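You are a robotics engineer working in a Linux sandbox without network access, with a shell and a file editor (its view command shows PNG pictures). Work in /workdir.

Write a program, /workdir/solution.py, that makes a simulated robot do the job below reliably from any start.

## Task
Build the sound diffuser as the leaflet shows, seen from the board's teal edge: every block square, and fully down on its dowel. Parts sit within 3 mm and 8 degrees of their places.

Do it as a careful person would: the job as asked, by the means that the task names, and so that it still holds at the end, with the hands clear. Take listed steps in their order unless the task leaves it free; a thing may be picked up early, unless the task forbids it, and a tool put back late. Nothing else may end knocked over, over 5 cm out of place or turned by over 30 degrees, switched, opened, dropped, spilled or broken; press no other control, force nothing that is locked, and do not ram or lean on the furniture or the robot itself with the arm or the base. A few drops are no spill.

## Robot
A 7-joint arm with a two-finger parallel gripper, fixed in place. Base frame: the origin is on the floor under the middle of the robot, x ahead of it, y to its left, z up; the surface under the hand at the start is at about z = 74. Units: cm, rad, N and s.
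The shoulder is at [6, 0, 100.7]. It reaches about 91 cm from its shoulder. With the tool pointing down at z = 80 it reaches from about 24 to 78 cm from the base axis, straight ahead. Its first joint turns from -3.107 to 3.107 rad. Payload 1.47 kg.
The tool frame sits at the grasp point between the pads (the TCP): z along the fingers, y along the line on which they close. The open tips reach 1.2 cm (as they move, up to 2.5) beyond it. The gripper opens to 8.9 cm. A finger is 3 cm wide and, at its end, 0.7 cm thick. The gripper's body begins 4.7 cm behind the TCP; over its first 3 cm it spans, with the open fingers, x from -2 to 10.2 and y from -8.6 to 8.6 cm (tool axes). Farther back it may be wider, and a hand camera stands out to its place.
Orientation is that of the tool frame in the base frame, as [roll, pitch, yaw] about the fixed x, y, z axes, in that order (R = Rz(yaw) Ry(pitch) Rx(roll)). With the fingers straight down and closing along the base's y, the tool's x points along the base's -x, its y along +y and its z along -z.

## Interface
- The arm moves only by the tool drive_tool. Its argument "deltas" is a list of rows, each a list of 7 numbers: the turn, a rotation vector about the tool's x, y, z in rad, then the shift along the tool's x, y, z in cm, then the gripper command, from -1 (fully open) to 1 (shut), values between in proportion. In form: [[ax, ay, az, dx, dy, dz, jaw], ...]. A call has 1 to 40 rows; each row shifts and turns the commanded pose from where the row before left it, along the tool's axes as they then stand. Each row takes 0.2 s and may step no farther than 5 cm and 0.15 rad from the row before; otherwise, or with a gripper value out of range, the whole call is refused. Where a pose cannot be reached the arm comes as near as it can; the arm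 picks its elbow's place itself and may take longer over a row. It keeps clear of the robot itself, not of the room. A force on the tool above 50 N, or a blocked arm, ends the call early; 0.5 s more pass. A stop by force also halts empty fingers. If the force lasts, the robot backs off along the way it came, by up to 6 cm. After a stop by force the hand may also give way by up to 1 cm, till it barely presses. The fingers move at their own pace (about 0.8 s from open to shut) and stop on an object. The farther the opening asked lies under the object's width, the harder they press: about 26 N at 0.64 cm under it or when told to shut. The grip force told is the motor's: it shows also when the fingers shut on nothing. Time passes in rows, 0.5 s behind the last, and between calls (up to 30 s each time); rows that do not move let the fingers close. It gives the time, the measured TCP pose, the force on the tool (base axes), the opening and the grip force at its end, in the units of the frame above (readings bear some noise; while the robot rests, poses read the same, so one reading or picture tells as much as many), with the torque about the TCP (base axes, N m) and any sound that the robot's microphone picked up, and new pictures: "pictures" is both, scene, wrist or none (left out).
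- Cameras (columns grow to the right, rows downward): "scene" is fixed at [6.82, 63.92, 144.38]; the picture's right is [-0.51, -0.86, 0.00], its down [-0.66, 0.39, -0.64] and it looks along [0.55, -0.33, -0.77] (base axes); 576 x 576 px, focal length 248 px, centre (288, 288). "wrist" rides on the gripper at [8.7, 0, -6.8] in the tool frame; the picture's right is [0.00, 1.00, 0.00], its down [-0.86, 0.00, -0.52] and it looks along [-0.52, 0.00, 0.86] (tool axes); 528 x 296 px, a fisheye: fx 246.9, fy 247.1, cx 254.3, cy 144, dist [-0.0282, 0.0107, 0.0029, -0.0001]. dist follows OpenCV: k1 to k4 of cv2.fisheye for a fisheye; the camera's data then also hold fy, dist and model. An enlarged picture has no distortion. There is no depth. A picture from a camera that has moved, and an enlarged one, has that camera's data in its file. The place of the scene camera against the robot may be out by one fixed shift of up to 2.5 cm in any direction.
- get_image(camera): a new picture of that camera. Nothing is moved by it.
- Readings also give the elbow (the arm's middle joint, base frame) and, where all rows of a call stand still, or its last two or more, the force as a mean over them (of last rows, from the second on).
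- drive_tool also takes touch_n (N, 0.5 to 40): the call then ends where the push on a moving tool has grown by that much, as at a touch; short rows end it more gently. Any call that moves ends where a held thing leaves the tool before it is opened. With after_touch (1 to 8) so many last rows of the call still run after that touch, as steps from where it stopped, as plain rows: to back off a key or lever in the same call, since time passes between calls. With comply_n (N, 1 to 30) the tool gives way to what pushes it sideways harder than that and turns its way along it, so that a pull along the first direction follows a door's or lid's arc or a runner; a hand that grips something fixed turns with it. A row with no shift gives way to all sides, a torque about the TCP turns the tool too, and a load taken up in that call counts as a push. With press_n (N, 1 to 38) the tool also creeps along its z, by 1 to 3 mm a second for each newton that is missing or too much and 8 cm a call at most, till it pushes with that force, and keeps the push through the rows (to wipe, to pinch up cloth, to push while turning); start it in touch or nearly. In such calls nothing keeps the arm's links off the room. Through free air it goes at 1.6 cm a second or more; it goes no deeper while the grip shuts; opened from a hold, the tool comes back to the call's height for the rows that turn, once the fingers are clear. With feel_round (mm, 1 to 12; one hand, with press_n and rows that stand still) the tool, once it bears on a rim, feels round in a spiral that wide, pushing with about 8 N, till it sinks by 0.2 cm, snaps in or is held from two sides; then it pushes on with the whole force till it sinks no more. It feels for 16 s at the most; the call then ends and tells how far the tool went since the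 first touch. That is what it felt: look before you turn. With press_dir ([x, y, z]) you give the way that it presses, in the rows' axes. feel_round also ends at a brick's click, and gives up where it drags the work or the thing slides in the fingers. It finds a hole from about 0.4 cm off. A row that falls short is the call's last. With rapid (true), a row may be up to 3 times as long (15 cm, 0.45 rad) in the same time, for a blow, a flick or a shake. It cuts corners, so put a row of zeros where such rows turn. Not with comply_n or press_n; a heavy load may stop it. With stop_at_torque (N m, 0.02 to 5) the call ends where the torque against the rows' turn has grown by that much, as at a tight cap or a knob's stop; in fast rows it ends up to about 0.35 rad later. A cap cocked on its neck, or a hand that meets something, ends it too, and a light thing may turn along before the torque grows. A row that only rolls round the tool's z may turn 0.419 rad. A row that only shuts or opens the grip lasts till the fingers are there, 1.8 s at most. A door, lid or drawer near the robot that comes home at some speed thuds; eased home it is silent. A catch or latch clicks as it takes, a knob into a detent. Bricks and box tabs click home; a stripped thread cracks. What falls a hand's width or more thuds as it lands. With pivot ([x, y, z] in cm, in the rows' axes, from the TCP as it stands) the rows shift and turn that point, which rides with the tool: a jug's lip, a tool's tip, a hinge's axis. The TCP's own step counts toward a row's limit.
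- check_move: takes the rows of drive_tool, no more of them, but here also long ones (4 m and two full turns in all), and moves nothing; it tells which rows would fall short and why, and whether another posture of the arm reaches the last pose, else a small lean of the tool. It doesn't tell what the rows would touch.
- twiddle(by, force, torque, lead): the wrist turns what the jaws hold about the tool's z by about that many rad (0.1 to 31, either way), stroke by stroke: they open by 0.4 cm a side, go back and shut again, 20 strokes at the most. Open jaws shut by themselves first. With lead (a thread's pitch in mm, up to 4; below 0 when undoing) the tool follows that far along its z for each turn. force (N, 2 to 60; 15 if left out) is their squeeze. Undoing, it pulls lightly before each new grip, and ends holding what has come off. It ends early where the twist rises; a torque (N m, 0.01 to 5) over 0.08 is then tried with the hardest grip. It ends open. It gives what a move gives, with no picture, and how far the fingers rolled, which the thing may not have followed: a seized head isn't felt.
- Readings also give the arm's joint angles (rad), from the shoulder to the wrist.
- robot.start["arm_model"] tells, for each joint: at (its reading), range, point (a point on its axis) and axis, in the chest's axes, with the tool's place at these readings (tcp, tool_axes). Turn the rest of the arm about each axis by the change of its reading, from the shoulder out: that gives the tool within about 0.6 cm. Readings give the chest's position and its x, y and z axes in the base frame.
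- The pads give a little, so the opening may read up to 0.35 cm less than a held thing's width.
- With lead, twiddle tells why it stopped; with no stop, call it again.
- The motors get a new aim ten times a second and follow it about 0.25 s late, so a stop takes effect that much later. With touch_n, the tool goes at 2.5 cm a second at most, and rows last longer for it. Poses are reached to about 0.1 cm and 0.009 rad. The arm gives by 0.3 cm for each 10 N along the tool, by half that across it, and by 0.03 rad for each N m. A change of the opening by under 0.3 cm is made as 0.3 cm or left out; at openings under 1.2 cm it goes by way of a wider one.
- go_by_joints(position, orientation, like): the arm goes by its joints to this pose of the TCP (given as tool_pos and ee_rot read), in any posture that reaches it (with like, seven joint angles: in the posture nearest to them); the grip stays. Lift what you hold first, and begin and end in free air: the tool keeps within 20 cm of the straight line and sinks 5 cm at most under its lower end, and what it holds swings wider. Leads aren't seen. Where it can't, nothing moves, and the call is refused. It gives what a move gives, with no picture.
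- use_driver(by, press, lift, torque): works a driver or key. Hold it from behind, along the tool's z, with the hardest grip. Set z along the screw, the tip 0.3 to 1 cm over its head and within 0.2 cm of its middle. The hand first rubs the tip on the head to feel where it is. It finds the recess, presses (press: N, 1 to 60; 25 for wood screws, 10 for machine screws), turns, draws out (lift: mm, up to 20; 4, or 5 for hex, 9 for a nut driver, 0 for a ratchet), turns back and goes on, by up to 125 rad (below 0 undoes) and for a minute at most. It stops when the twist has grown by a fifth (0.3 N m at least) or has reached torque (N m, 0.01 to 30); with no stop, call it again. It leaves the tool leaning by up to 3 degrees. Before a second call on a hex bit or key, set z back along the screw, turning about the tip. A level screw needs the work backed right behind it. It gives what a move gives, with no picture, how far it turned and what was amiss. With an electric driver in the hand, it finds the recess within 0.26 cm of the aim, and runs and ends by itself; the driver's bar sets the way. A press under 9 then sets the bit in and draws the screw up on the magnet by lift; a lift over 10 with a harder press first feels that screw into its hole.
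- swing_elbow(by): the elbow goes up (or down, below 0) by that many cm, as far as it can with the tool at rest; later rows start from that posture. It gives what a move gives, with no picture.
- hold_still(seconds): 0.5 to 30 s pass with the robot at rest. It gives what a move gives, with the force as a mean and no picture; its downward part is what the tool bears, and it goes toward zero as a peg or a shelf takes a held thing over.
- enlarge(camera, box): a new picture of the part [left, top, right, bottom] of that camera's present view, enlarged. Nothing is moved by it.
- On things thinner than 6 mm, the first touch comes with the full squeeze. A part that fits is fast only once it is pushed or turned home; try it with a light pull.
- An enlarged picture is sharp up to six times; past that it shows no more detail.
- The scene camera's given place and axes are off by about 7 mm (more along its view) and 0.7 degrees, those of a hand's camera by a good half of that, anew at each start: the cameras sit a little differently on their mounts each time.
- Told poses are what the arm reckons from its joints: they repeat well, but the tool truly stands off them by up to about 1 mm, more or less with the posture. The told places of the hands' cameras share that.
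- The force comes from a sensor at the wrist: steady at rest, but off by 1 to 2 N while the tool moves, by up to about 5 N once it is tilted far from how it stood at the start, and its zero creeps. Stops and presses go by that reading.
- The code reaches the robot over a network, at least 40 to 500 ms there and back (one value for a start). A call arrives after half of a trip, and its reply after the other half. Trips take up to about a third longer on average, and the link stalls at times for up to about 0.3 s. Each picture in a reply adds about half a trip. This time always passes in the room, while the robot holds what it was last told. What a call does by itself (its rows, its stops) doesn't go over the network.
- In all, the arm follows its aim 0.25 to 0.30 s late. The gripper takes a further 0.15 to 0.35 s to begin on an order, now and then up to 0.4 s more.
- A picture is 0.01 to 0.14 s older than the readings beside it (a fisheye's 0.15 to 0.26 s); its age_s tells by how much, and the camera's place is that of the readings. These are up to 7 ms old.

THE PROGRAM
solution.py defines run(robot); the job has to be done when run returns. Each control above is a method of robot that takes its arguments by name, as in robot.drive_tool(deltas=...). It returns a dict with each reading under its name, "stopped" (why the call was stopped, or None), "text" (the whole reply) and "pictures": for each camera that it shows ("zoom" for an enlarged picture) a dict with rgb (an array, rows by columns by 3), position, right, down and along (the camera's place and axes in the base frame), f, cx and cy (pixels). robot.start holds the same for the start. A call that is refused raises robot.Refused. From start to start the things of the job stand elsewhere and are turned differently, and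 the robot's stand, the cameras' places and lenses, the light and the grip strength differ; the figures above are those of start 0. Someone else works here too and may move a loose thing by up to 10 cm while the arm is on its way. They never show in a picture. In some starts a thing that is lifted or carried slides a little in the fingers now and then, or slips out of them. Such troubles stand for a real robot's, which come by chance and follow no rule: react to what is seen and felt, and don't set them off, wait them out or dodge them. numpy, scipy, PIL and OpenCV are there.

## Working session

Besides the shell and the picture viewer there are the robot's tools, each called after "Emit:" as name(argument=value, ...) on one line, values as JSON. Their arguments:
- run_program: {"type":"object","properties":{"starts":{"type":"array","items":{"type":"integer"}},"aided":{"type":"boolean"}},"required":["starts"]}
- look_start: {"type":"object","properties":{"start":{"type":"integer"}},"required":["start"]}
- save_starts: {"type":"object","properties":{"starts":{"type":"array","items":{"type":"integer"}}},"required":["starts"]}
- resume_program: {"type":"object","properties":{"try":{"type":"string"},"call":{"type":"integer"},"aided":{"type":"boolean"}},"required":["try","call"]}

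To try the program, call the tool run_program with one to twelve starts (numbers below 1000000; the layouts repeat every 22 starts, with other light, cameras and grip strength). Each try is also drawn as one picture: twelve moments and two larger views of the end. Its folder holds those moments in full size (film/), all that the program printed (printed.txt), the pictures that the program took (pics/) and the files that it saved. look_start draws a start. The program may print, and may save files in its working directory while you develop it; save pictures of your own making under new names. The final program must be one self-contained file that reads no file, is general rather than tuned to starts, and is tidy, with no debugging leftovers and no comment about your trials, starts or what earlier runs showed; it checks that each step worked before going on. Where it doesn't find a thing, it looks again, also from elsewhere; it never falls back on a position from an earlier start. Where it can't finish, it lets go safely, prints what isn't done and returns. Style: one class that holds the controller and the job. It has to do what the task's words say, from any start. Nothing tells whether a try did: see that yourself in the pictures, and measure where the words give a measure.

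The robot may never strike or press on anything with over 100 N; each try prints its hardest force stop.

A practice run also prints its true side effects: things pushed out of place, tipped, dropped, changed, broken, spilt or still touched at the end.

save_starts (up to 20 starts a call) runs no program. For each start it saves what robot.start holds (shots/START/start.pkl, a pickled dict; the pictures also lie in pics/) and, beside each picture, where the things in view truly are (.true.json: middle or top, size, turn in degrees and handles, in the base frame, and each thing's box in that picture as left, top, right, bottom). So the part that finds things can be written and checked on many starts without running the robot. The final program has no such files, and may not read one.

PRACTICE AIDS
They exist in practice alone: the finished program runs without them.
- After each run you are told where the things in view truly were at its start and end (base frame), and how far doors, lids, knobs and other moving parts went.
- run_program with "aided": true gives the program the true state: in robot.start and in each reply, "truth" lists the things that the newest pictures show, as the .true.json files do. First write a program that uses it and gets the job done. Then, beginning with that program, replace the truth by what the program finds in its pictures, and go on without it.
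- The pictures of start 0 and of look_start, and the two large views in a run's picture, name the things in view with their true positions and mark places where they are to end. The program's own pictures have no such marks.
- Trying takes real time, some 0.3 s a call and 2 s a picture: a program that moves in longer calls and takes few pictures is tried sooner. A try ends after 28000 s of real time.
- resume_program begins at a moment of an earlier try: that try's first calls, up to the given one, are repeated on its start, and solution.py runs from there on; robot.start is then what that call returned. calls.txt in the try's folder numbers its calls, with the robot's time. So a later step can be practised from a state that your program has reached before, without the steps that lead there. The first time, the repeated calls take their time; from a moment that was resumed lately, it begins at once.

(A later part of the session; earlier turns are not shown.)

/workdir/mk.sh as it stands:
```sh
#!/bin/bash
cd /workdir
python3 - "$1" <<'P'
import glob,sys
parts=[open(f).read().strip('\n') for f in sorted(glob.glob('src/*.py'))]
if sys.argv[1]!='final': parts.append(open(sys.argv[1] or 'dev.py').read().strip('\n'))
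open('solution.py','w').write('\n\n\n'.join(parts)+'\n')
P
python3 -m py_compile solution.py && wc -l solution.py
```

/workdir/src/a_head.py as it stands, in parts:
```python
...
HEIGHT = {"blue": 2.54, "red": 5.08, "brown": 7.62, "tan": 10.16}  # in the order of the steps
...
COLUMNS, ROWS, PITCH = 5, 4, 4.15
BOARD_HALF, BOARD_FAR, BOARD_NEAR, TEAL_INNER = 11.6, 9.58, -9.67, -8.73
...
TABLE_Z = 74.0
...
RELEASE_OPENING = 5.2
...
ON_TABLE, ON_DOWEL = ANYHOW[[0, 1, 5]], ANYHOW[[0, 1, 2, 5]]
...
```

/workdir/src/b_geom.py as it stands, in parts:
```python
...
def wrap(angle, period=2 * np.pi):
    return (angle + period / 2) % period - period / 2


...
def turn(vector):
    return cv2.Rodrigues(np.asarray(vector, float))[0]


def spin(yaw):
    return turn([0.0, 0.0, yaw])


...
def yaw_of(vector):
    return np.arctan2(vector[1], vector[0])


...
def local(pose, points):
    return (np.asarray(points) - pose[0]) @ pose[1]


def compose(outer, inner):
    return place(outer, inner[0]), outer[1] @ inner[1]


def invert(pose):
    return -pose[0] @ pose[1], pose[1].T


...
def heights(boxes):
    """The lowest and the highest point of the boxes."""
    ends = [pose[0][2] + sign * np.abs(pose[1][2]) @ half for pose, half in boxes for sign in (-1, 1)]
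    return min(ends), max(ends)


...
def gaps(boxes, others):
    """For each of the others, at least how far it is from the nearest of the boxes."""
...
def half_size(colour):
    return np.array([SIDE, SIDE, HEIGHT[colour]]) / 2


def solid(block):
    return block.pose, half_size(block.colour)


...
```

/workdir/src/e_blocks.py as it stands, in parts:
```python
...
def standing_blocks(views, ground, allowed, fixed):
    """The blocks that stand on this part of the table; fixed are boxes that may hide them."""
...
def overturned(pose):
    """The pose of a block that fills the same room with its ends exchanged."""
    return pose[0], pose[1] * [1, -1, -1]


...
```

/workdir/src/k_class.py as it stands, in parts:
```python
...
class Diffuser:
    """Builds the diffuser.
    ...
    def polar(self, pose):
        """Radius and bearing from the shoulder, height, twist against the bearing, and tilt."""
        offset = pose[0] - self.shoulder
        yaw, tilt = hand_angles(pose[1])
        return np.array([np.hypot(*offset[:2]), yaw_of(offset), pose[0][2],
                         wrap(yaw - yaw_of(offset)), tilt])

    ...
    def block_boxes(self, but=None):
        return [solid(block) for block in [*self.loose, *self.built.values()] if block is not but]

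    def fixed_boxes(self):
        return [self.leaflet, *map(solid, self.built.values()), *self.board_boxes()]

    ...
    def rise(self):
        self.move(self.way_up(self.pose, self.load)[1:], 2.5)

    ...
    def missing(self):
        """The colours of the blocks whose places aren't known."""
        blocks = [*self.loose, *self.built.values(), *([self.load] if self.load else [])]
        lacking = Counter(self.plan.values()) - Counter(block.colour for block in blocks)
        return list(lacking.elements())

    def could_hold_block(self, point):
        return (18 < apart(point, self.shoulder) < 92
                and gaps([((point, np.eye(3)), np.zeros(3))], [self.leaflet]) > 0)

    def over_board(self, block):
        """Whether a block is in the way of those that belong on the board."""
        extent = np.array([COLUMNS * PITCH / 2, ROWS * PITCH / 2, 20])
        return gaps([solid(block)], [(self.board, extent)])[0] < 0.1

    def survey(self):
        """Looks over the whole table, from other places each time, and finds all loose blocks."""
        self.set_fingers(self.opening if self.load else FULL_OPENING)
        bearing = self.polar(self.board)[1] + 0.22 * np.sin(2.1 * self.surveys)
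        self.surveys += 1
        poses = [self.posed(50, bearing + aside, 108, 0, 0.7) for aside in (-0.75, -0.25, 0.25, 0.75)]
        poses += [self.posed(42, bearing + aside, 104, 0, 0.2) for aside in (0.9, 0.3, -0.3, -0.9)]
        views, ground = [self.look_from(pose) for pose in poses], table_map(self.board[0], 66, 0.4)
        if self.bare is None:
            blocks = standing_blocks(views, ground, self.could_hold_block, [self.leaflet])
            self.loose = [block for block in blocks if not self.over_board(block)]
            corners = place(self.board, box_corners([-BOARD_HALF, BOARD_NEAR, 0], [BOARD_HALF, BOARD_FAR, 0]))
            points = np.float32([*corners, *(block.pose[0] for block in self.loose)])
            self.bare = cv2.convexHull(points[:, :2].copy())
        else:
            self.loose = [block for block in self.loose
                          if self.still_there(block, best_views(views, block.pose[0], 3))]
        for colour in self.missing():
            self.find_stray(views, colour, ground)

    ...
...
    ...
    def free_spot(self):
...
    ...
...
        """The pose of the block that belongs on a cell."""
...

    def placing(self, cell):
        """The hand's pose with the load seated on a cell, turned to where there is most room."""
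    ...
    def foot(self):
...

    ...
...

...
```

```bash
                        cost = (12 * takes + 3 * abs(tilt) + 8 * angle + 2 * abs(aside) + abs(along)
                                + 0.3 * twist + depths[depth] + 5 * (axis == 2) + 6 * abs(pose[1][2, 1]))
                        yield SimpleNamespace(block=block, pose=pose, load=load, takes=takes, cost=cost,
                                              width=width / np.cos(angle) + 3 * np.tan(angle))

    def with_room(self, grasp):
        """The grasp with each opening that leaves room, and the loose blocks that are in its way."""
        others = [other for other in self.loose if other is not grasp.block]
        boxes = [*map(solid, others), *self.fixed_boxes(), TABLE]
        way = self.way_up(grasp.pose, grasp.load)
        swept = [(compose(step, grasp.load.pose), half_size(grasp.block.colour))
                 for step in way if apart(step[0], grasp.pose[0]) > 0.1]
        for play in (2.2, 1.2):
            opening = min(grasp.width + play, FULL_OPENING)
            hand = [box for step in way[::3] for box in self.hand_boxes(step, opening)]
            room = gaps(swept + hand + gripper_boxes(grasp.pose, grasp.width), boxes)
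            if opening > grasp.width + 1 and room[len(others):].min() > 0.2:
                blockers = [other for other, gap in zip(others, room) if gap < 0.45]
                cost = grasp.cost + 100 * len(blockers) + 0.6 * (2.2 - play) + max(2 - room[:-1].min(), 0)
                yield SimpleNamespace(**{**vars(grasp), "cost": cost}, opening=opening, blockers=blockers)

    def best_grasp(self, blocks, takes=np.inf):
        """The best grasp of these blocks after which fewer takes are needed than this, or None."""
        best = None
        for skews in ([0.0], [-0.6, -0.4, -0.2, 0.2, 0.4, 0.6]):
            grasps = [grasp for block in blocks for grasp in self.grasps(block, skews) if grasp.takes < takes]
            for grasp in sorted(grasps, key=lambda grasp: grasp.cost):
                if best and grasp.cost > best.cost:
                    break
                best = min([*self.with_room(grasp), best], key=lambda way: way.cost if way else np.inf)
            if best and not best.blockers:
                break
        return best

    def choose(self, blocks):
        """A grasp of one of these blocks, or else of a block that is in their way."""
        for _ in range(5):
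            grasp = self.best_grasp(blocks)
            if grasp is None:
                break
            if not grasp.blockers:
                return grasp
            blocks = grasp.blockers
        raise InterruptedError(f"a {blocks[0].colour} block can't be got at")

    # ------------------------------------------------------------ picking up and setting down

    def approach(self, grasp):
        """Comes down on a block, looking at it twice. False if it isn't the way up that was thought."""
        block, views = grasp.block, []
        hold = compose(invert(block.pose), grasp.pose)
        self.opening = grasp.opening
        self.travel(self.way_up(grasp.pose)[-1])
        for above in (heights([solid(block)])[1] + 1.0 - heights(gripper_boxes(grasp.pose, SIDE))[0], 0):
            views.append(self.look(WIDE))
            if not self.still_there(block, views[-1:] if block.free is ON_TABLE else views):
                self.loose = [other for other in self.loose if other is not block]
                raise InterruptedError("a block has been moved")
            end = hole_end(views[-1], block, self.block_boxes(block))
            if end > 0 or end and not block.known:
                block.pose, block.known = overturned(block.pose) if end > 0 else block.pose, True
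                return False
            goal = compose(block.pose, hold)
            way = self.column(self.column(goal, goal[0][2] + above)[-1], self.pose[0][2])
            self.move(way[::-1], 2.5, touch_n=5)
        return True

    def pick(self, grasp):
        """Takes a block, unless the look at it shows that another grasp is needed."""
        if not self.approach(grasp):
            return self.rise()
        self.set_fingers(0.0)
        if not -0.4 < self.reading["width"] - 2 * np.abs(grasp.load.pose[1][1]) @ half_size(grasp.block.colour) < 1.0:
            self.set_fingers(grasp.opening)
            raise InterruptedError("the fingers missed a block")
        self.loose = [other for other in self.loose if other is not grasp.block]
        self.load = grasp.load

    def let_go(self):
        self.load = None
        self.set_fingers(max(RELEASE_OPENING, self.reading["width"] + 1.2))
        self.rise()

    def free_spot(self):
        """The load as it would lie on a bare place, from where it can be taken further."""
        landing, boxes = self.landing(self.load), [*map(solid, self.loose), *self.fixed_boxes()]
        bearing, options = self.polar(self.board)[1], []
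        for radius, aside in itertools.product(range(40, 66, 4), np.arange(-0.9, 0.91, 0.08)):
            for twist in (0.0, -0.6, 0.6):
                pose = self.posed(radius, bearing + aside, landing.z, twist, landing.tilt)
                if not (self.reachable(pose) and self.on_bare_table(pose[0])):
                    continue
                block = SimpleNamespace(colour=self.load.colour, pose=compose(pose, self.load.pose),
                                        known=True, free=ON_TABLE)
                round_it = gaps([solid(block)], boxes).min()
                room = self.room([pose], self.reading["width"] + 2, None, boxes).min() if round_it > 2 else 0
                if room > 1:
                    merit = min(round_it, 8) + min(room, 3) - apart(pose[0], self.pose[0]) / 30 - abs(twist)
                    options.append((merit, block))
        if not options:
            raise RuntimeError("there is no bare place to set a block down")
        blocks = [block for _, block in sorted(options, key=lambda option: -option[0])]
        for block in blocks[:60:3]:
            grasp = self.best_grasp([block], landing.takes)
            if grasp and not grasp.blockers:
                return block
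        return blocks[0]

    def park(self):
        """Sets the load down on the table, nearer to upright if the grasp allows it."""
        block = self.free_spot()
        block.known = self.load.known
        self.carry(compose(block.pose, invert(self.load.pose)))
        self.measure_load(self.look(WIDE))
        position, axes = compose(block.pose, invert(self.load.pose))
        if self.drive(self.column((position + UP, axes), self.pose[0][2])[::-1], 2.0, touch_n=5):
            self.lower(2.0, 0.25, 5)
        if self.pose[0][2] > position[2] + 1.5:
            raise InterruptedError("the place for a block wasn't bare")
        self.loose.append(block)
        self.let_go()

    # ------------------------------------------------------------ placing

    def seat(self, cell, yaw=0.0):
        """The pose of the block that belongs on a cell."""
        return compose(self.board, (cell_centre(cell) + HEIGHT[self.plan[cell]] / 2 * UP, spin(yaw)))

    def placing(self, cell):
        """The hand's pose with the load seated on a cell, turned to where there is most room."""
        boxes, options = [*map(solid, self.loose), *self.fixed_boxes()], []
        for yaw in np.arange(4) * np.pi / 2:
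            pose = compose(self.seat(cell, yaw), invert(self.load.pose))
            room = self.room([pose], RELEASE_OPENING, None, boxes[:len(self.loose) + 1 + len(self.built)])
            if self.reachable(pose) and room[len(self.loose):].min() > 0.1:
                options.append((abs(self.polar(pose)[3]) - 4 * room[:len(self.loose)].min(initial=1.5), yaw))
        return min(options)[1] if options else None

    def foot(self):
        """The middle of the load's underside, in the board's frame."""
        return local(self.board, place(compose(self.pose, self.load.pose), -half_size(self.load.colour) * UP))

    def line_up(self, cell):
        """Brings the load's foot over a cell."""
        for _ in range(4):
            self.rest()
            error = (cell_centre(cell) - self.foot()) * [1, 1, 0]
            if np.linalg.norm(error) < 0.06:
                break
            self.drive([(self.pose[0] + self.board[1] @ error, self.pose[1])])

    def insert(self, cell):
        """Lowers the load between its neighbours onto its dowel. False if it won't go down."""
        self.line_up(cell)
        if not self.lower(self.foot()[2] - DOWEL_HEIGHT - 0.4, 0.4, 5):
            return False
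        self.line_up(cell)
        self.lower(self.foot()[2] + 0.6, 0.2, 10)
        for options in ({}, {"feel_round": 3}):
            if self.foot()[2] > 0.4:
                self.drive([self.pose] * 3, press_n=10, **options)
        if self.foot()[2] > 0.4:
            return False
        self.drive([self.pose] * 2, press_n=12, comply_n=2)
        return True

    def set_on(self, cell):
        """Seats the load on a cell, lets go and looks whether it sits right."""
        for _ in range(3):
            yaw = self.placing(cell)
            if yaw is None:
                break
            self.carry(compose(self.seat(cell, yaw), invert(self.load.pose)))
            view = self.look(WIDE)
            if not self.measure_load(view) or self.placing(cell) is None:
                break
            self.follow_board(view)
            self.move(self.column(compose(self.seat(cell, yaw), invert(self.load.pose)), self.pose[0][2])[-1:])
            if self.insert(cell):
                self.built[cell] = SimpleNamespace(colour=self.load.colour, pose=self.seat(cell))
                self.let_go()
                view = self.look(WIDE)
                self.follow_board(view)
                return self.inspect([view], [cell])
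        self.park()
        raise InterruptedError("a block would not go onto its dowel")

    # ------------------------------------------------------------ the job

    def open_cells(self):
        """The cells that are still to be filled, in the leaflet's order."""
        cells = self.plan.keys() - self.built.keys()
        return sorted(cells, key=lambda cell: (HEIGHT[self.plan[cell]], -cell[1], cell[0]))

    def work_toward(self, cell):
        """Moves one block: onto the cell if it can, else out of the way or nearer to upright."""
        colour = self.plan[cell]
        if not self.load:
            wanted = ([block for block in self.loose if self.over_board(block)]
                      or [block for block in self.loose if block.colour == colour])
            if not wanted:
                raise InterruptedError(f"a {colour} block can't be found")
            self.mend_posture()
            self.pick(self.choose(wanted))
        if self.load:
            if self.load.colour == colour and ready(self.load) and not any(map(self.over_board, self.loose)):
                self.set_on(cell)
            else:
                self.park()

    def review(self):
        """Looks anew at the loose blocks and at those that are built."""
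        self.rise()
        self.survey()
        if self.built:
            self.inspect(self.look_round(self.board[0] + 4 * UP), list(self.built))

    def build(self):
        self.unfold()
        self.find_board()
        self.read_leaflet()
        self.survey()
        mishap, most, moves, setbacks = None, 0, 0, 0
        while moves < 24 and setbacks < 7:
            try:
                if mishap:
                    self.review()
                    mishap = None
                if self.open_cells():
                    self.work_toward(self.open_cells()[0])
                else:
                    self.inspect(self.look_round(self.board[0] + 4 * UP), list(self.built))
                    if not self.open_cells():
                        return
            except InterruptedError as error:
                mishap, setbacks = error, setbacks + 1
                print(f"Looking again: {error}.")
            moves += 1
            if len(self.built) > most:
                most, moves, setbacks = len(self.built), 0, 0
        raise RuntimeError(mishap or "a block can't be brought to its place")

    def withdraw(self):
        """Sets down what the hand holds, and takes the hand clear."""
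        if self.load:
            self.park()
        self.rise()
        self.travel(self.posed(45, self.polar(self.pose)[1], 108, 0, 0.3))

    def run(self):
        troubles = (RuntimeError, InterruptedError, self.robot.Refused)
        try:
            self.build()
            print("The diffuser is built.")
        except troubles as error:
            left = ", ".join(self.plan[cell] for cell in self.open_cells()) or "all"
            print(f"Not finished: {error}. Blocks not on their dowels: {left}.")
        try:
            self.withdraw()
        except troubles as error:
            print(f"The hand could not be taken clear: {error}.")


def run(robot):
    Diffuser(robot).run()
E
cat >> src/e_blocks.py <<'E'


def ready(load):
    """Whether a block sits in the fingers as it has to for its dowel: hole away from the palm."""
    return load.known and load.pose[1][2, 2] < -0.995
E
./mk.sh final
```

```text
1404 solution.py
```

```bash
cd /workdir && python3 - <<'P'
def sub(f,a,b):
    s=open(f).read(); assert a in s,(f,a); open(f,'w').write(s.replace(a,b))
f='src/k_class.py'
sub(f,'''    def over_board(self, block):
        """Whether a block is in the way of those that belong on the board."""
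        extent = np.array([COLUMNS * PITCH / 2, ROWS * PITCH / 2, 20])
        return gaps([solid(block)], [(self.board, extent)])[0] < 0.1
''','''    def could_hold_standing(self, point):
        beside_board = np.abs(local(self.board, point)[:2]) > [BOARD_HALF + 0.5, BOARD_FAR + 0.5]
        return beside_board.any() and self.could_hold_block(point)

    def over_board(self, block):
        """Whether a block is in the way of those that belong on the board."""
        extent = np.array([COLUMNS * PITCH / 2, ROWS * PITCH / 2, 20])
        return gaps([solid(block)], [(self.board, extent)])[0] < 0.1
''')
sub(f,'''            blocks = standing_blocks(views, ground, self.could_hold_block, [self.leaflet])
            self.loose = [block for block in blocks if not self.over_board(block)]
''','''            self.loose = standing_blocks(views, ground, self.could_hold_standing, [self.leaflet])
''')
sub(f,'''        """The hand's pose with the load seated on a cell, turned to where there is most room."""
        boxes, options = [*map(solid, self.loose), *self.fixed_boxes()], []
        for yaw in np.arange(4) * np.pi / 2:
            pose = compose(self.seat(cell, yaw), invert(self.load.pose))
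            room = self.room([pose], RELEASE_OPENING, None, boxes[:len(self.loose) + 1 + len(self.built)])
''','''        """How to turn the load on a cell so that the hand has most room; None if it has none."""
        boxes, options = [*self.block_boxes(), self.leaflet], []
        for yaw in np.arange(4) * np.pi / 2:
            pose = compose(self.seat(cell, yaw), invert(self.load.pose))
            room = self.room([pose], RELEASE_OPENING, None, boxes)
''')
P
cat > dev.py <<'E'
import pickle, traceback, time, sys
np.set_printoptions(suppress=True,linewidth=200,precision=2)
INJECT=0
class Spy:
    def __init__(s,r): s.r=r; s.start=r.start; s.Refused=r.Refused; s.log=[]; s.n=0; s.drop=None; s.truth=None
    def __getattr__(s,name):
        def f(**k):
            if name=='drive_tool' and s.drop is not None:
                rows=[list(r) for r in k['deltas']]; i=int(s.drop*max(len(rows)-3,0)); s.drop=None
                rows=rows[:i]+[r[:6]+[-.5] for r in rows[i:i+4]]+[[0]*6+[-.5]]*2+[[0]*6+[1.]]*2
                k=dict(deltas=rows[-40:]); o=s.r.drive_tool(**k); s.n+=1
                k=dict(deltas=[[0]*6+[1.]]*3)
            o=getattr(s.r,name)(**k); s.n+=1
            if o.get('truth'): s.truth=o['truth']
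            fr=sys._getframe(1); names=[]
            while fr and len(names)<6: names.append(fr.f_code.co_name); fr=fr.f_back
            s.log.append(dict(n=s.n,call=name,by=names,args={a:(b if a!='deltas' else (len(b),b[-1][-1])) for a,b in k.items()},**{a:b for a,b in o.items() if a not in('pictures',)}))
            return o
        return f
def cp(b): return SimpleNamespace(**{**vars(b),'pose':(b.pose[0].copy(),b.pose[1].copy())})
def desc(b): return '%s %s z%s sc%.2f %s'%(b.colour,b.pose[0].round(1),b.pose[1][:,2].round(2),getattr(b,'score',0),'flat' if getattr(b,'free',None) is ON_TABLE else 'free')
class Dev(Diffuser):
    def __init__(s,r):
        s.views=[]; s.lines=[]; s.rng=np.random.default_rng(int(abs(sum(r.start['pictures']['wrist']['along']))*1e6)+INJECT); s.drops=0; s.dropped=set(); s.inj=None; super().__init__(Spy(r))
    def say(s,*a): s.lines.append('%d t%.0f '%(s.robot.n,s.reading['time'])+' '.join(str(x) for x in a))
    def look(s,box=None):
        v=super().look(box); fr=sys._getframe(1); tag=fr.f_code.co_name
        while tag in('look_from','<listcomp>'): fr=fr.f_back; tag=fr.f_code.co_name
        if tag=='look_round': tag+='_'+fr.f_back.f_code.co_name
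        s.views.append(dict(tag=tag,n=s.robot.n,rgb=v.rgb,hand=v.hand,dist=v.dist,opening=s.reading['width'],told=v.told,focal=v.focal,centre=v.centre,mount=s.mount,white0=v.white,board=s.board,leaflet=s.leaflet,truth=s.robot.truth,
            load=s.load and cp(s.load),loose=[cp(b) for b in s.loose],built={c:cp(b) for c,b in s.built.items()},plan=s.plan))
        return v
    def carry(s,goal):
        s.inj=None
        if INJECT and len(s.built) not in s.dropped and s.rng.random()<.25:
            s.dropped.add(len(s.built)); s.inj=0
            if s.rng.random()<.3: s.rise()
        super().carry(goal); s.inj=None; s.say('carry',round(heights([(compose(s.pose,s.load.pose),half_size(s.load.colour))])[0]-TABLE_Z,1))
    def drive(s,poses,step=3.5,**k):
        if s.inj is not None:
            s.inj+=1
            if s.inj==2: s.robot.drop=s.rng.random(); s.inj=None; s.say('INJECT',s.load.colour,s.foot())
        try: ok=super().drive(poses,step,**k)
        except InterruptedError: s.say('LOST',s.pose[0],local(s.board,s.pose[0]),s.robot.log[-1]['by']); raise
        if not ok or 'press_n' in k: s.say('stop',k,'foot',s.foot() if s.load else s.pose[0]-poses[-1][0],'F',s.reading['contact_force'],s.reading['torque'],[str(c['stopped'])[:150].replace('the force on the tool changed by as much as was asked','touch')[:60] for c in s.robot.log[-2:] if c['stopped']])
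        elif np.linalg.norm(s.pose[0]-poses[-1][0])>.5: s.say('short',s.pose[0]-poses[-1][0],s.polar(s.pose),s.reading['joint angles'])
        return ok
    def inspect(s,views,cells):
        for c in cells:
            super().inspect(views,[c]); _,o,a,sc,st=s.checked
            s.say('inspect',c in s.built,c,o*10,'%.1f %.2f %.2f'%(np.degrees(a),sc,st))
def traced(name):
    def f(s,*a):
        b0=s.board; n0=len(s.loose); t0=time.time(); r=getattr(Diffuser,name)(s,*a)
        if name=='follow_board': s.say(name,local(b0,s.board[0])[:2]*10,round(float(np.degrees(yaw_of((b0[1].T@s.board[1])[:,0]))),2))
        if name=='measure_board': s.say(name,r,s.mount*10,s.board[0],np.degrees(Rotation.from_matrix(s.board[1]).as_euler('xyz')))
        if name=='survey': s.say(name,len(s.loose)+len(s.built),s.missing(),[round(float(b.score),2) for b in s.loose if getattr(b,'score',1)<.7])
        if name=='find_stray': s.say(name,a[1],desc(s.loose[-1]) if len(s.loose)>n0 else None,'%.0fs'%(time.time()-t0))
        if name=='choose': s.say(name,r.takes,desc(r.block),s.polar(r.pose),'o%.1f c%.0f %.0fs'%(r.opening,r.cost,time.time()-t0))
        if name=='approach' and not r: s.say(name,r,desc(a[0].block))
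        if name=='pick' and s.load: s.say(name,'w',s.reading['width'])
        if name=='measure_load': s.say(name,r,s.load.pose[0]-[0,0,HEIGHT[s.load.colour]/2],round(float(np.degrees(np.arcsin(s.load.pose[1][0,2]))),1))
        if name=='free_spot': s.say(name,desc(r),'%.0fs'%(time.time()-t0))
        if name in('unfold','insert'): s.say(name,r)
        return r
    setattr(Dev,name,f)
for n in ('measure_board','survey','find_stray','choose','approach','pick','measure_load','free_spot','follow_board','unfold','insert'): traced(n)
def run(robot):
    d=Dev(robot)
    try: d.run()
    except Exception: print(traceback.format_exc()[-700:])
    print('built',len(d.built),'calls',d.robot.n,'pics',len(d.views),'t',d.reading['time'])
    open('trace.txt','w').write('\n'.join(d.lines)+'\n'); pickle.dump(d.views,open('log.pkl','wb')); pickle.dump(d.robot.log,open('calls.pkl','wb'))
E
cat > t_plan.py <<'E'
import pickle,time,sys
import glob
for f in sorted(glob.glob('/workdir/src/*.py')): exec(open(f).read())
DB=pickle.load(open('tmp/db.pkl','rb'))
P=[['brown','blue','tan','red','brown'],['red','tan',None,'brown','blue'],[None,'brown','red','blue','tan'],['tan','red','blue',None,'red']]
def one(s):
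    D=DB[s]
    if D['board'] is None: return ''
    d=Diffuser(SimpleNamespace(start=pickle.load(open(f'shots/{s}/start.pkl','rb')))); d.board=D['board']
    d.leaflet=((np.array([300.,0,0]),np.eye(3)),np.ones(3)); d.plan={(c,3-r):P[r][c] for r in range(4) for c in range(5) if P[r][c]}
    d.loose=[SimpleNamespace(colour=n,pose=(c,spin(y)),known=True,free=ON_TABLE) for n,c,y in D['blocks']]
    d.bare=cv2.convexHull(np.float32([b.pose[0][:2] for b in d.loose]+[d.board[0][:2]])); out=[]; t=time.time()
    if len(sys.argv)>1:
        rng=np.random.default_rng(s); b=[b for b in d.loose if b.colour==sys.argv[1]][0]
        if sys.argv[2]=='down': b.pose=overturned(b.pose)
        else: b.pose=(np.array([*b.pose[0][:2],76.]),b.pose[1]@turn([np.pi/2,0,0]))
    try:
      for cell in d.open_cells():
            colour=d.plan[cell]
            for _ in range(10):
                bl=[b for b in d.loose if b.colour==colour]
                if not bl: break
                g=d.choose(bl)
                if g.block.colour!=colour: out.append('B')
                d.loose=[b for b in d.loose if b is not g.block]; d.load=g.load; d.pose=g.pose; d.reading['width']=4.
                if ready(d.load) and g.block.colour==colour:
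                    q=d.placing(cell); tw=d.polar(compose(d.seat(cell,q),invert(d.load.pose)))[3]
                    out.append('.' if abs(tw)<.8 else 'q'); d.built[cell]=SimpleNamespace(colour=colour,pose=d.seat(cell)); break
                d.loose.append(d.free_spot())
                out.append('[%s%d r%.0f t%.2f]'%(g.block.colour[:2],g.takes,d.polar(g.block.pose)[0],d.polar(g.pose)[4]))
    except (RuntimeError,InterruptedError) as e: out.append(str(e)+str([(np.round(local(d.board,b.pose[0]),1).tolist(),round(d.polar(b.pose)[0]),round(float(np.degrees(wrap(yaw_of(b.pose[1][:,0])-d.polar(b.pose)[1],np.pi/2))))) for b in bl]))
    return '%s %s %d'%(s,''.join(out),round(time.time()-t))
from multiprocessing import Pool
with Pool(8) as p: print('\n'.join(p.map(one,[s for s in DB if s<22],1)))
E
nproc; export OMP_NUM_THREADS=1 OPENBLAS_NUM_THREADS=1; time python3 t_plan.py
```

```text
2
0 ..[bl1 r73 t0.15].B[ta1 r74 t0.15][bl1 r81 t0.45]....[re1 r73 t0.15]......... 18

2 ..............[ta1 r72 t0.15].[ta1 r75 t0.30]. 14
3 .q.............[ta1 r73 t0.15]. 13
4 ...[bl1 r73 t0.15]..q.........[ta1 r76 t0.30]. 14
5 ...[bl1 r80 t0.45]....[re1 r75 t0.15]....[br1 r75 t0.15]....[ta1 r72 t0.15]. 16
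6 ...[bl1 r83 t0.60]...[re1 r75 t0.30].[re1 r84 t0.60]....[br1 r75 t0.15]..... 16
7 ...[bl1 r74 t0.45]............[ta1 r81 t0.45]. 16
8 ...........[br1 r74 t0.15]...[ta1 r73 t0.15].[ta1 r73 t0.15]. 15
9 .......[re1 r79 t0.30]....[br1 r73 t0.15]..... 14
10 ...............[ta1 r81 t0.45]. 12
11 ..[bl1 r81 t0.45].[bl1 r49 t0.45]............[ta1 r78 t0.30]. 16
12 ...[bl1 r78 t0.30]............[ta1 r73 t0.15]. 14
13 .............[ta1 r76 t0.30].[ta1 r79 t0.45].[ta1 r78 t0.45]. 15
14 ...[bl1 r83 t0.75]..q.[re1 r48 t0.15].q.[br1 r75 t0.15].[br1 r84 t0.75]..... 16
15 ...............[ta1 r80 t0.45]. 13
16 ...[bl1 r74 t0.15]........[br1 r83 t0.60]..... 13
17 ...q...[re1 r78 t0.30]......... 10
18 ...........[br1 r81 t0.45]..... 10
19 .......[re1 r83 t0.60]....[br1 r75 t0.30]....[ta1 r74 t0.15]. 9
20 q..[bl1 r74 t0.15]............[ta1 r84 t0.60]. 7
21 ...............[ta1 r78 t0.45]. 7
real	0m37.888s
user	1m13.381s
sys	0m1.072s
```

```bash
cd /workdir && export OMP_NUM_THREADS=1 OPENBLAS_NUM_THREADS=1; sed -i 's/Pool(8)/Pool(2)/' t_plan.py; time python3 t_plan.py blue down | cut -c1-230; ./mk.sh
```

```text
0 ..[bl1 r73 t0.15].B[ta1 r74 t0.15][bl3 r81 t0.45][bl3 r41 t-0.00][bl3 r40 t0.00][bl3 r40 t0.00][bl3 r40 t0.00][bl3 r40 t0.00][bl3 r40 t0.00][bl3 r40 t0.00][bl3 r40 t0.00]...[re1 r73 t0.15]......... 23

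2 ...[bl2 r38 t-0.52][bl1 r50 t-0.52]...........[ta1 r72 t0.15].[ta1 r75 t0.30]. 7
3 .q.[bl3 r69 t0.00][bl2 r52 t-0.52][bl2 r46 t0.00][bl2 r44 t0.00][bl2 r44 t0.00][bl2 r44 t-0.00][bl2 r44 t0.00][bl2 r44 t-0.00][bl2 r44 t0.00][bl2 r44 t0.00]...........[ta1 r73 t0.15]. 20
4 ..[bl1 r73 t0.15].[bl3 r60 t0.15][bl3 r40 t0.00][bl3 r40 t0.00][bl3 r40 t0.00][bl3 r40 t0.00][bl3 r40 t0.00][bl3 r40 t0.00][bl3 r40 t0.00][bl3 r40 t0.00][bl3 r40 t0.00].q.........[ta1 r76 t0.30]. 23
5 ..[bl1 r80 t0.45].[bl3 r61 t0.00][bl2 r60 t1.05][bl2 r47 t-0.52][bl2 r51 t0.15][bl1 r56 t-0.52]....[re1 r75 t0.15]....[br1 r75 t0.15]....[ta1 r72 t0.15]. 15
6 ..[bl1 r83 t0.60].[bl3 r66 t0.15][bl3 r44 t0.00][bl2 r40 t-0.52][bl2 r46 t0.15][bl1 r40 t-0.52]...[re1 r75 t0.30].[re1 r84 t0.60]....[br1 r75 t0.15]..... 17
7 ...[bl3 r74 t0.30][bl3 r48 t-0.00][bl2 r48 t-0.52][bl2 r46 t0.45][bl2 r53 t0.00][bl1 r48 t-0.52]............[ta1 r81 t0.45]. 14
8 ...[bl2 r42 t1.05][bl1 r46 t1.05]........[br1 r74 t0.15]...[ta1 r73 t0.15].[ta1 r73 t0.15]. 6
9 ...[bl3 r68 t0.00][bl2 r56 t-0.52]there is no bare place to set a block down[([-15.2, -15.7, 0.5], 42, -44)] 12
10 ...[bl3 r64 t0.00][bl2 r64 t1.05][bl1 r55 t1.05]............[ta1 r81 t0.45]. 9
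11 ..[bl1 r81 t0.45].[bl2 r49 t1.05][bl1 r39 t1.05]............[ta1 r78 t0.30]. 7
12 ...[bl3 r78 t0.30][bl2 r52 t-0.52][bl1 r50 t-0.52]............[ta1 r73 t0.15]. 10
13 ...[bl3 r67 t0.00][bl3 r44 t0.00][bl3 r44 t0.00][bl3 r44 t0.00][bl3 r44 t0.00][bl3 r44 t0.00][bl3 r44 t0.00][bl3 r44 t0.00][bl3 r44 t0.00][bl3 r44 t0.00].........[ta1 r76 t0.30].[ta1 r79 t0.45].[ta1 r78 t0.45]. 26
14 ..[bl2 r58 t1.05][bl2 r59 t-0.00][bl1 r56 t1.05].[bl1 r83 t0.75]..q.[re1 r48 t0.15].q.[br1 r75 t0.15].[br1 r84 t0.75]..... 12
15 ...[bl3 r70 t0.00][bl3 r64 t0.00][bl3 r64 t0.00][bl3 r64 t0.00][bl3 r64 t0.00][bl3 r64 t0.00][bl3 r64 t0.00][bl3 r64 t0.00][bl3 r64 t0.00][bl3 r64 t0.00]...........[ta1 r80 t0.45]. 25
16 ..[bl1 r74 t0.15].[bl3 r38 t0.00][bl2 r40 t1.05][bl1 r59 t1.05]........[br1 r83 t0.60]..... 18
17 ..q[bl3 r62 t0.00][bl2 r48 t1.05][bl2 r59 t-0.00][bl1 r48 t1.05]....[re1 r78 t0.30]......... 22
18 ...[bl3 r55 t0.00][bl3 r56 t0.00][bl2 r64 t1.05][bl1 r55 t1.05]........[br1 r81 t0.45]..... 13
19 ...[bl2 r63 t1.05][bl2 r54 t-0.00][bl2 r56 t0.00][bl2 r56 t0.00][bl2 r56 t0.00][bl2 r56 t0.00][bl2 r56 t0.00][bl2 r56 t0.00][bl2 r56 t0.00][bl2 r56 t-0.00]...[re1 r83 t0.60]....[br1 r75 t0.30]....[ta1 r74 t0.15]. 25
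20 q.[bl1 r74 t0.15].[bl3 r67 t0.00][bl2 r40 t-0.52][bl2 r42 t0.15][bl1 r40 t-0.52]............[ta1 r84 t0.60]. 17
21 ...[bl3 r68 t0.00][bl3 r56 t0.00][bl3 r60 t0.00][bl3 r60 t0.00][bl3 r60 t0.00][bl3 r60 t0.00][bl3 r60 t0.00][bl3 r60 t0.00][bl3 r60 t0.00][bl3 r60 t0.00]...........[ta1 r78 t0.45]. 29
1482 solution.py
real	3m8.769s
user	5m44.035s
sys	0m4.134s
```

Emit:
run_program(starts=[0,19])

```text
start 0: the program ran to its end; ended at 380 s after 221 calls; force stops 0; side effects: none; picture: runs/013_start0/film.png
truly, at the start (base frame, cm): medium diffuser block middle [27.5, 48.9, 77.8], turned 46.0 degrees; short diffuser block middle [24.5, 78.5, 75.3], turned -23.0 degrees; tall diffuser block middle [26.6, 70.9, 79.1], turned 45.0 degrees; low diffuser block middle [63.3, 1.2, 76.5], turned -136.0 degrees; medium diffuser block middle [40.7, 63.0, 77.8], turned -89.0 degrees; low diffuser block middle [71.1, 28.9, 76.5], turned 151.0 degrees; tall diffuser block middle [73.2, 8.9, 79.1], turned 167.0 degrees; medium diffuser block middle [52.9, 20.9, 77.8], turned 22.0 degrees; short diffuser block middle [64.2, 44.4, 75.3], turned 122.0 degrees; medium diffuser block middle [25.5, 62.2, 77.8], turned 130.0 degrees; low diffuser block middle [44.6, 19.4, 76.5], turned -67.0 degrees; short diffuser block middle [34.8, 31.8, 75.3], turned 145.0 degrees; tall diffuser block middle [60.9, 30.1, 79.1], turned 29.0 degrees; tall diffuser block middle [24.8, 38.0, 79.1], turned 132.0 degrees; low diffuser block middle [54.2, 54.8, 76.5], turned -131.0 degrees; short diffuser block middle [16.9, 57.3, 75.3], turned 167.0 degrees
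truly, at the end (base frame, cm): medium diffuser block middle [27.5, 48.9, 77.8], turned 46.0 degrees; short diffuser block middle [24.5, 78.5, 75.3], turned -23.0 degrees; tall diffuser block middle [26.6, 70.9, 79.1], turned 45.0 degrees; low diffuser block middle [63.3, 1.2, 76.5], turned -136.0 degrees; medium diffuser block middle [40.7, 63.0, 77.8], turned -89.0 degrees; low diffuser block middle [71.1, 28.9, 76.5], turned 151.0 degrees; tall diffuser block middle [73.2, 8.9, 79.1], turned 167.0 degrees; medium diffuser block middle [52.9, 20.9, 77.8], turned 22.0 degrees; short diffuser block middle [64.2, 44.4, 75.3], turned 122.0 degrees; medium diffuser block middle [25.5, 62.2, 77.8], turned 130.0 degrees; low diffuser block middle [44.6, 19.4, 76.5], turned -67.0 degrees; short diffuser block middle [34.8, 31.8, 75.3], turned 145.0 degrees; tall diffuser block middle [60.9, 30.1, 79.1], turned 29.0 degrees; tall diffuser block middle [24.8, 38.0, 79.1], turned 132.0 degrees; low diffuser block middle [54.2, 54.8, 76.5], turned -131.0 degrees; short diffuser block middle [47.5, 47.7, 76.8], turned 134.0 degrees
Not finished: a block can't be brought to its place. Blocks not on their dowels: blue, blue, blue, red, red, red, red, red, brown, brown, brown, brown, tan, tan, tan, tan.
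built 1 calls 221 pics 61 t 379.5

start 19: the program ran to its end; ended at 1292 s after 749 calls; force stops 0; side effects: none; picture: runs/013_start19/film.png
truly, at the start (base frame, cm): medium diffuser block middle [21.6, 73.4, 77.8], turned -145.0 degrees; short diffuser block middle [10.0, 62.6, 75.3], turned -110.0 degrees; tall diffuser block middle [24.5, 59.5, 79.1], turned -34.0 degrees; low diffuser block middle [55.3, 14.6, 76.5], turned -116.0 degrees; medium diffuser block middle [23.8, 36.5, 77.8], turned -59.0 degrees; low diffuser block middle [65.8, 33.0, 76.5], turned 101.0 degrees; tall diffuser block middle [65.5, 16.3, 79.1], turned 127.0 degrees; medium diffuser block middle [74.7, 8.9, 77.8], turned -30.0 degrees; short diffuser block middle [57.8, 23.8, 75.3], turned 170.0 degrees; medium diffuser block middle [17.1, 42.6, 77.8], turned -103.0 degrees; low diffuser block middle [60.9, 45.3, 76.5], turned 171.0 degrees; short diffuser block middle [28.0, 49.3, 75.3], turned 98.0 degrees; tall diffuser block middle [76.6, 21.6, 79.1], turned 109.0 degrees; tall diffuser block middle [32.3, 64.6, 79.1], turned -78.0 degrees; low diffuser block middle [25.8, 81.1, 76.5], turned -98.0 degrees; short diffuser block middle [41.7, 22.8, 75.3], turned 167.0 degrees
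truly, at the end (base frame, cm): medium diffuser block middle [21.6, 73.4, 77.8], turned -145.0 degrees; short diffuser block middle [47.5, 47.8, 76.8], turned -135.0 degrees; tall diffuser block middle [24.5, 59.5, 79.1], turned -34.0 degrees; low diffuser block middle [41.6, 47.8, 78.0], turned -135.0 degrees; medium diffuser block middle [23.8, 36.5, 77.8], turned -59.0 degrees; low diffuser block middle [53.3, 41.9, 78.0], turned 135.0 degrees; tall diffuser block middle [65.5, 16.3, 79.1], turned 127.0 degrees; medium diffuser block middle [74.7, 8.9, 77.8], turned -30.0 degrees; short diffuser block middle [53.3, 36.0, 76.8], turned 135.0 degrees; medium diffuser block middle [17.1, 42.6, 77.8], turned -103.0 degrees; low diffuser block middle [44.5, 39.0, 78.0], turned -135.0 degrees; short diffuser block middle [41.6, 36.0, 76.8], turned -136.0 degrees; tall diffuser block middle [76.6, 21.6, 79.1], turned 109.0 degrees; tall diffuser block middle [32.3, 64.6, 79.1], turned -78.0 degrees; low diffuser block middle [38.6, 39.0, 78.0], turned -135.0 degrees; short diffuser block middle [47.4, 36.1, 76.8], turned 135.0 degrees
Looking again: a block slipped out of the fingers.
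Looking again: a block slipped out of the fingers.
Looking again: a block has been moved.
Looking again: a block slipped out of the fingers.
Not finished: a block can't be brought to its place. Blocks not on their dowels: red, brown, brown, brown, brown, tan, tan, tan, tan.
built 8 calls 749 pics 173 t 1292.1
```

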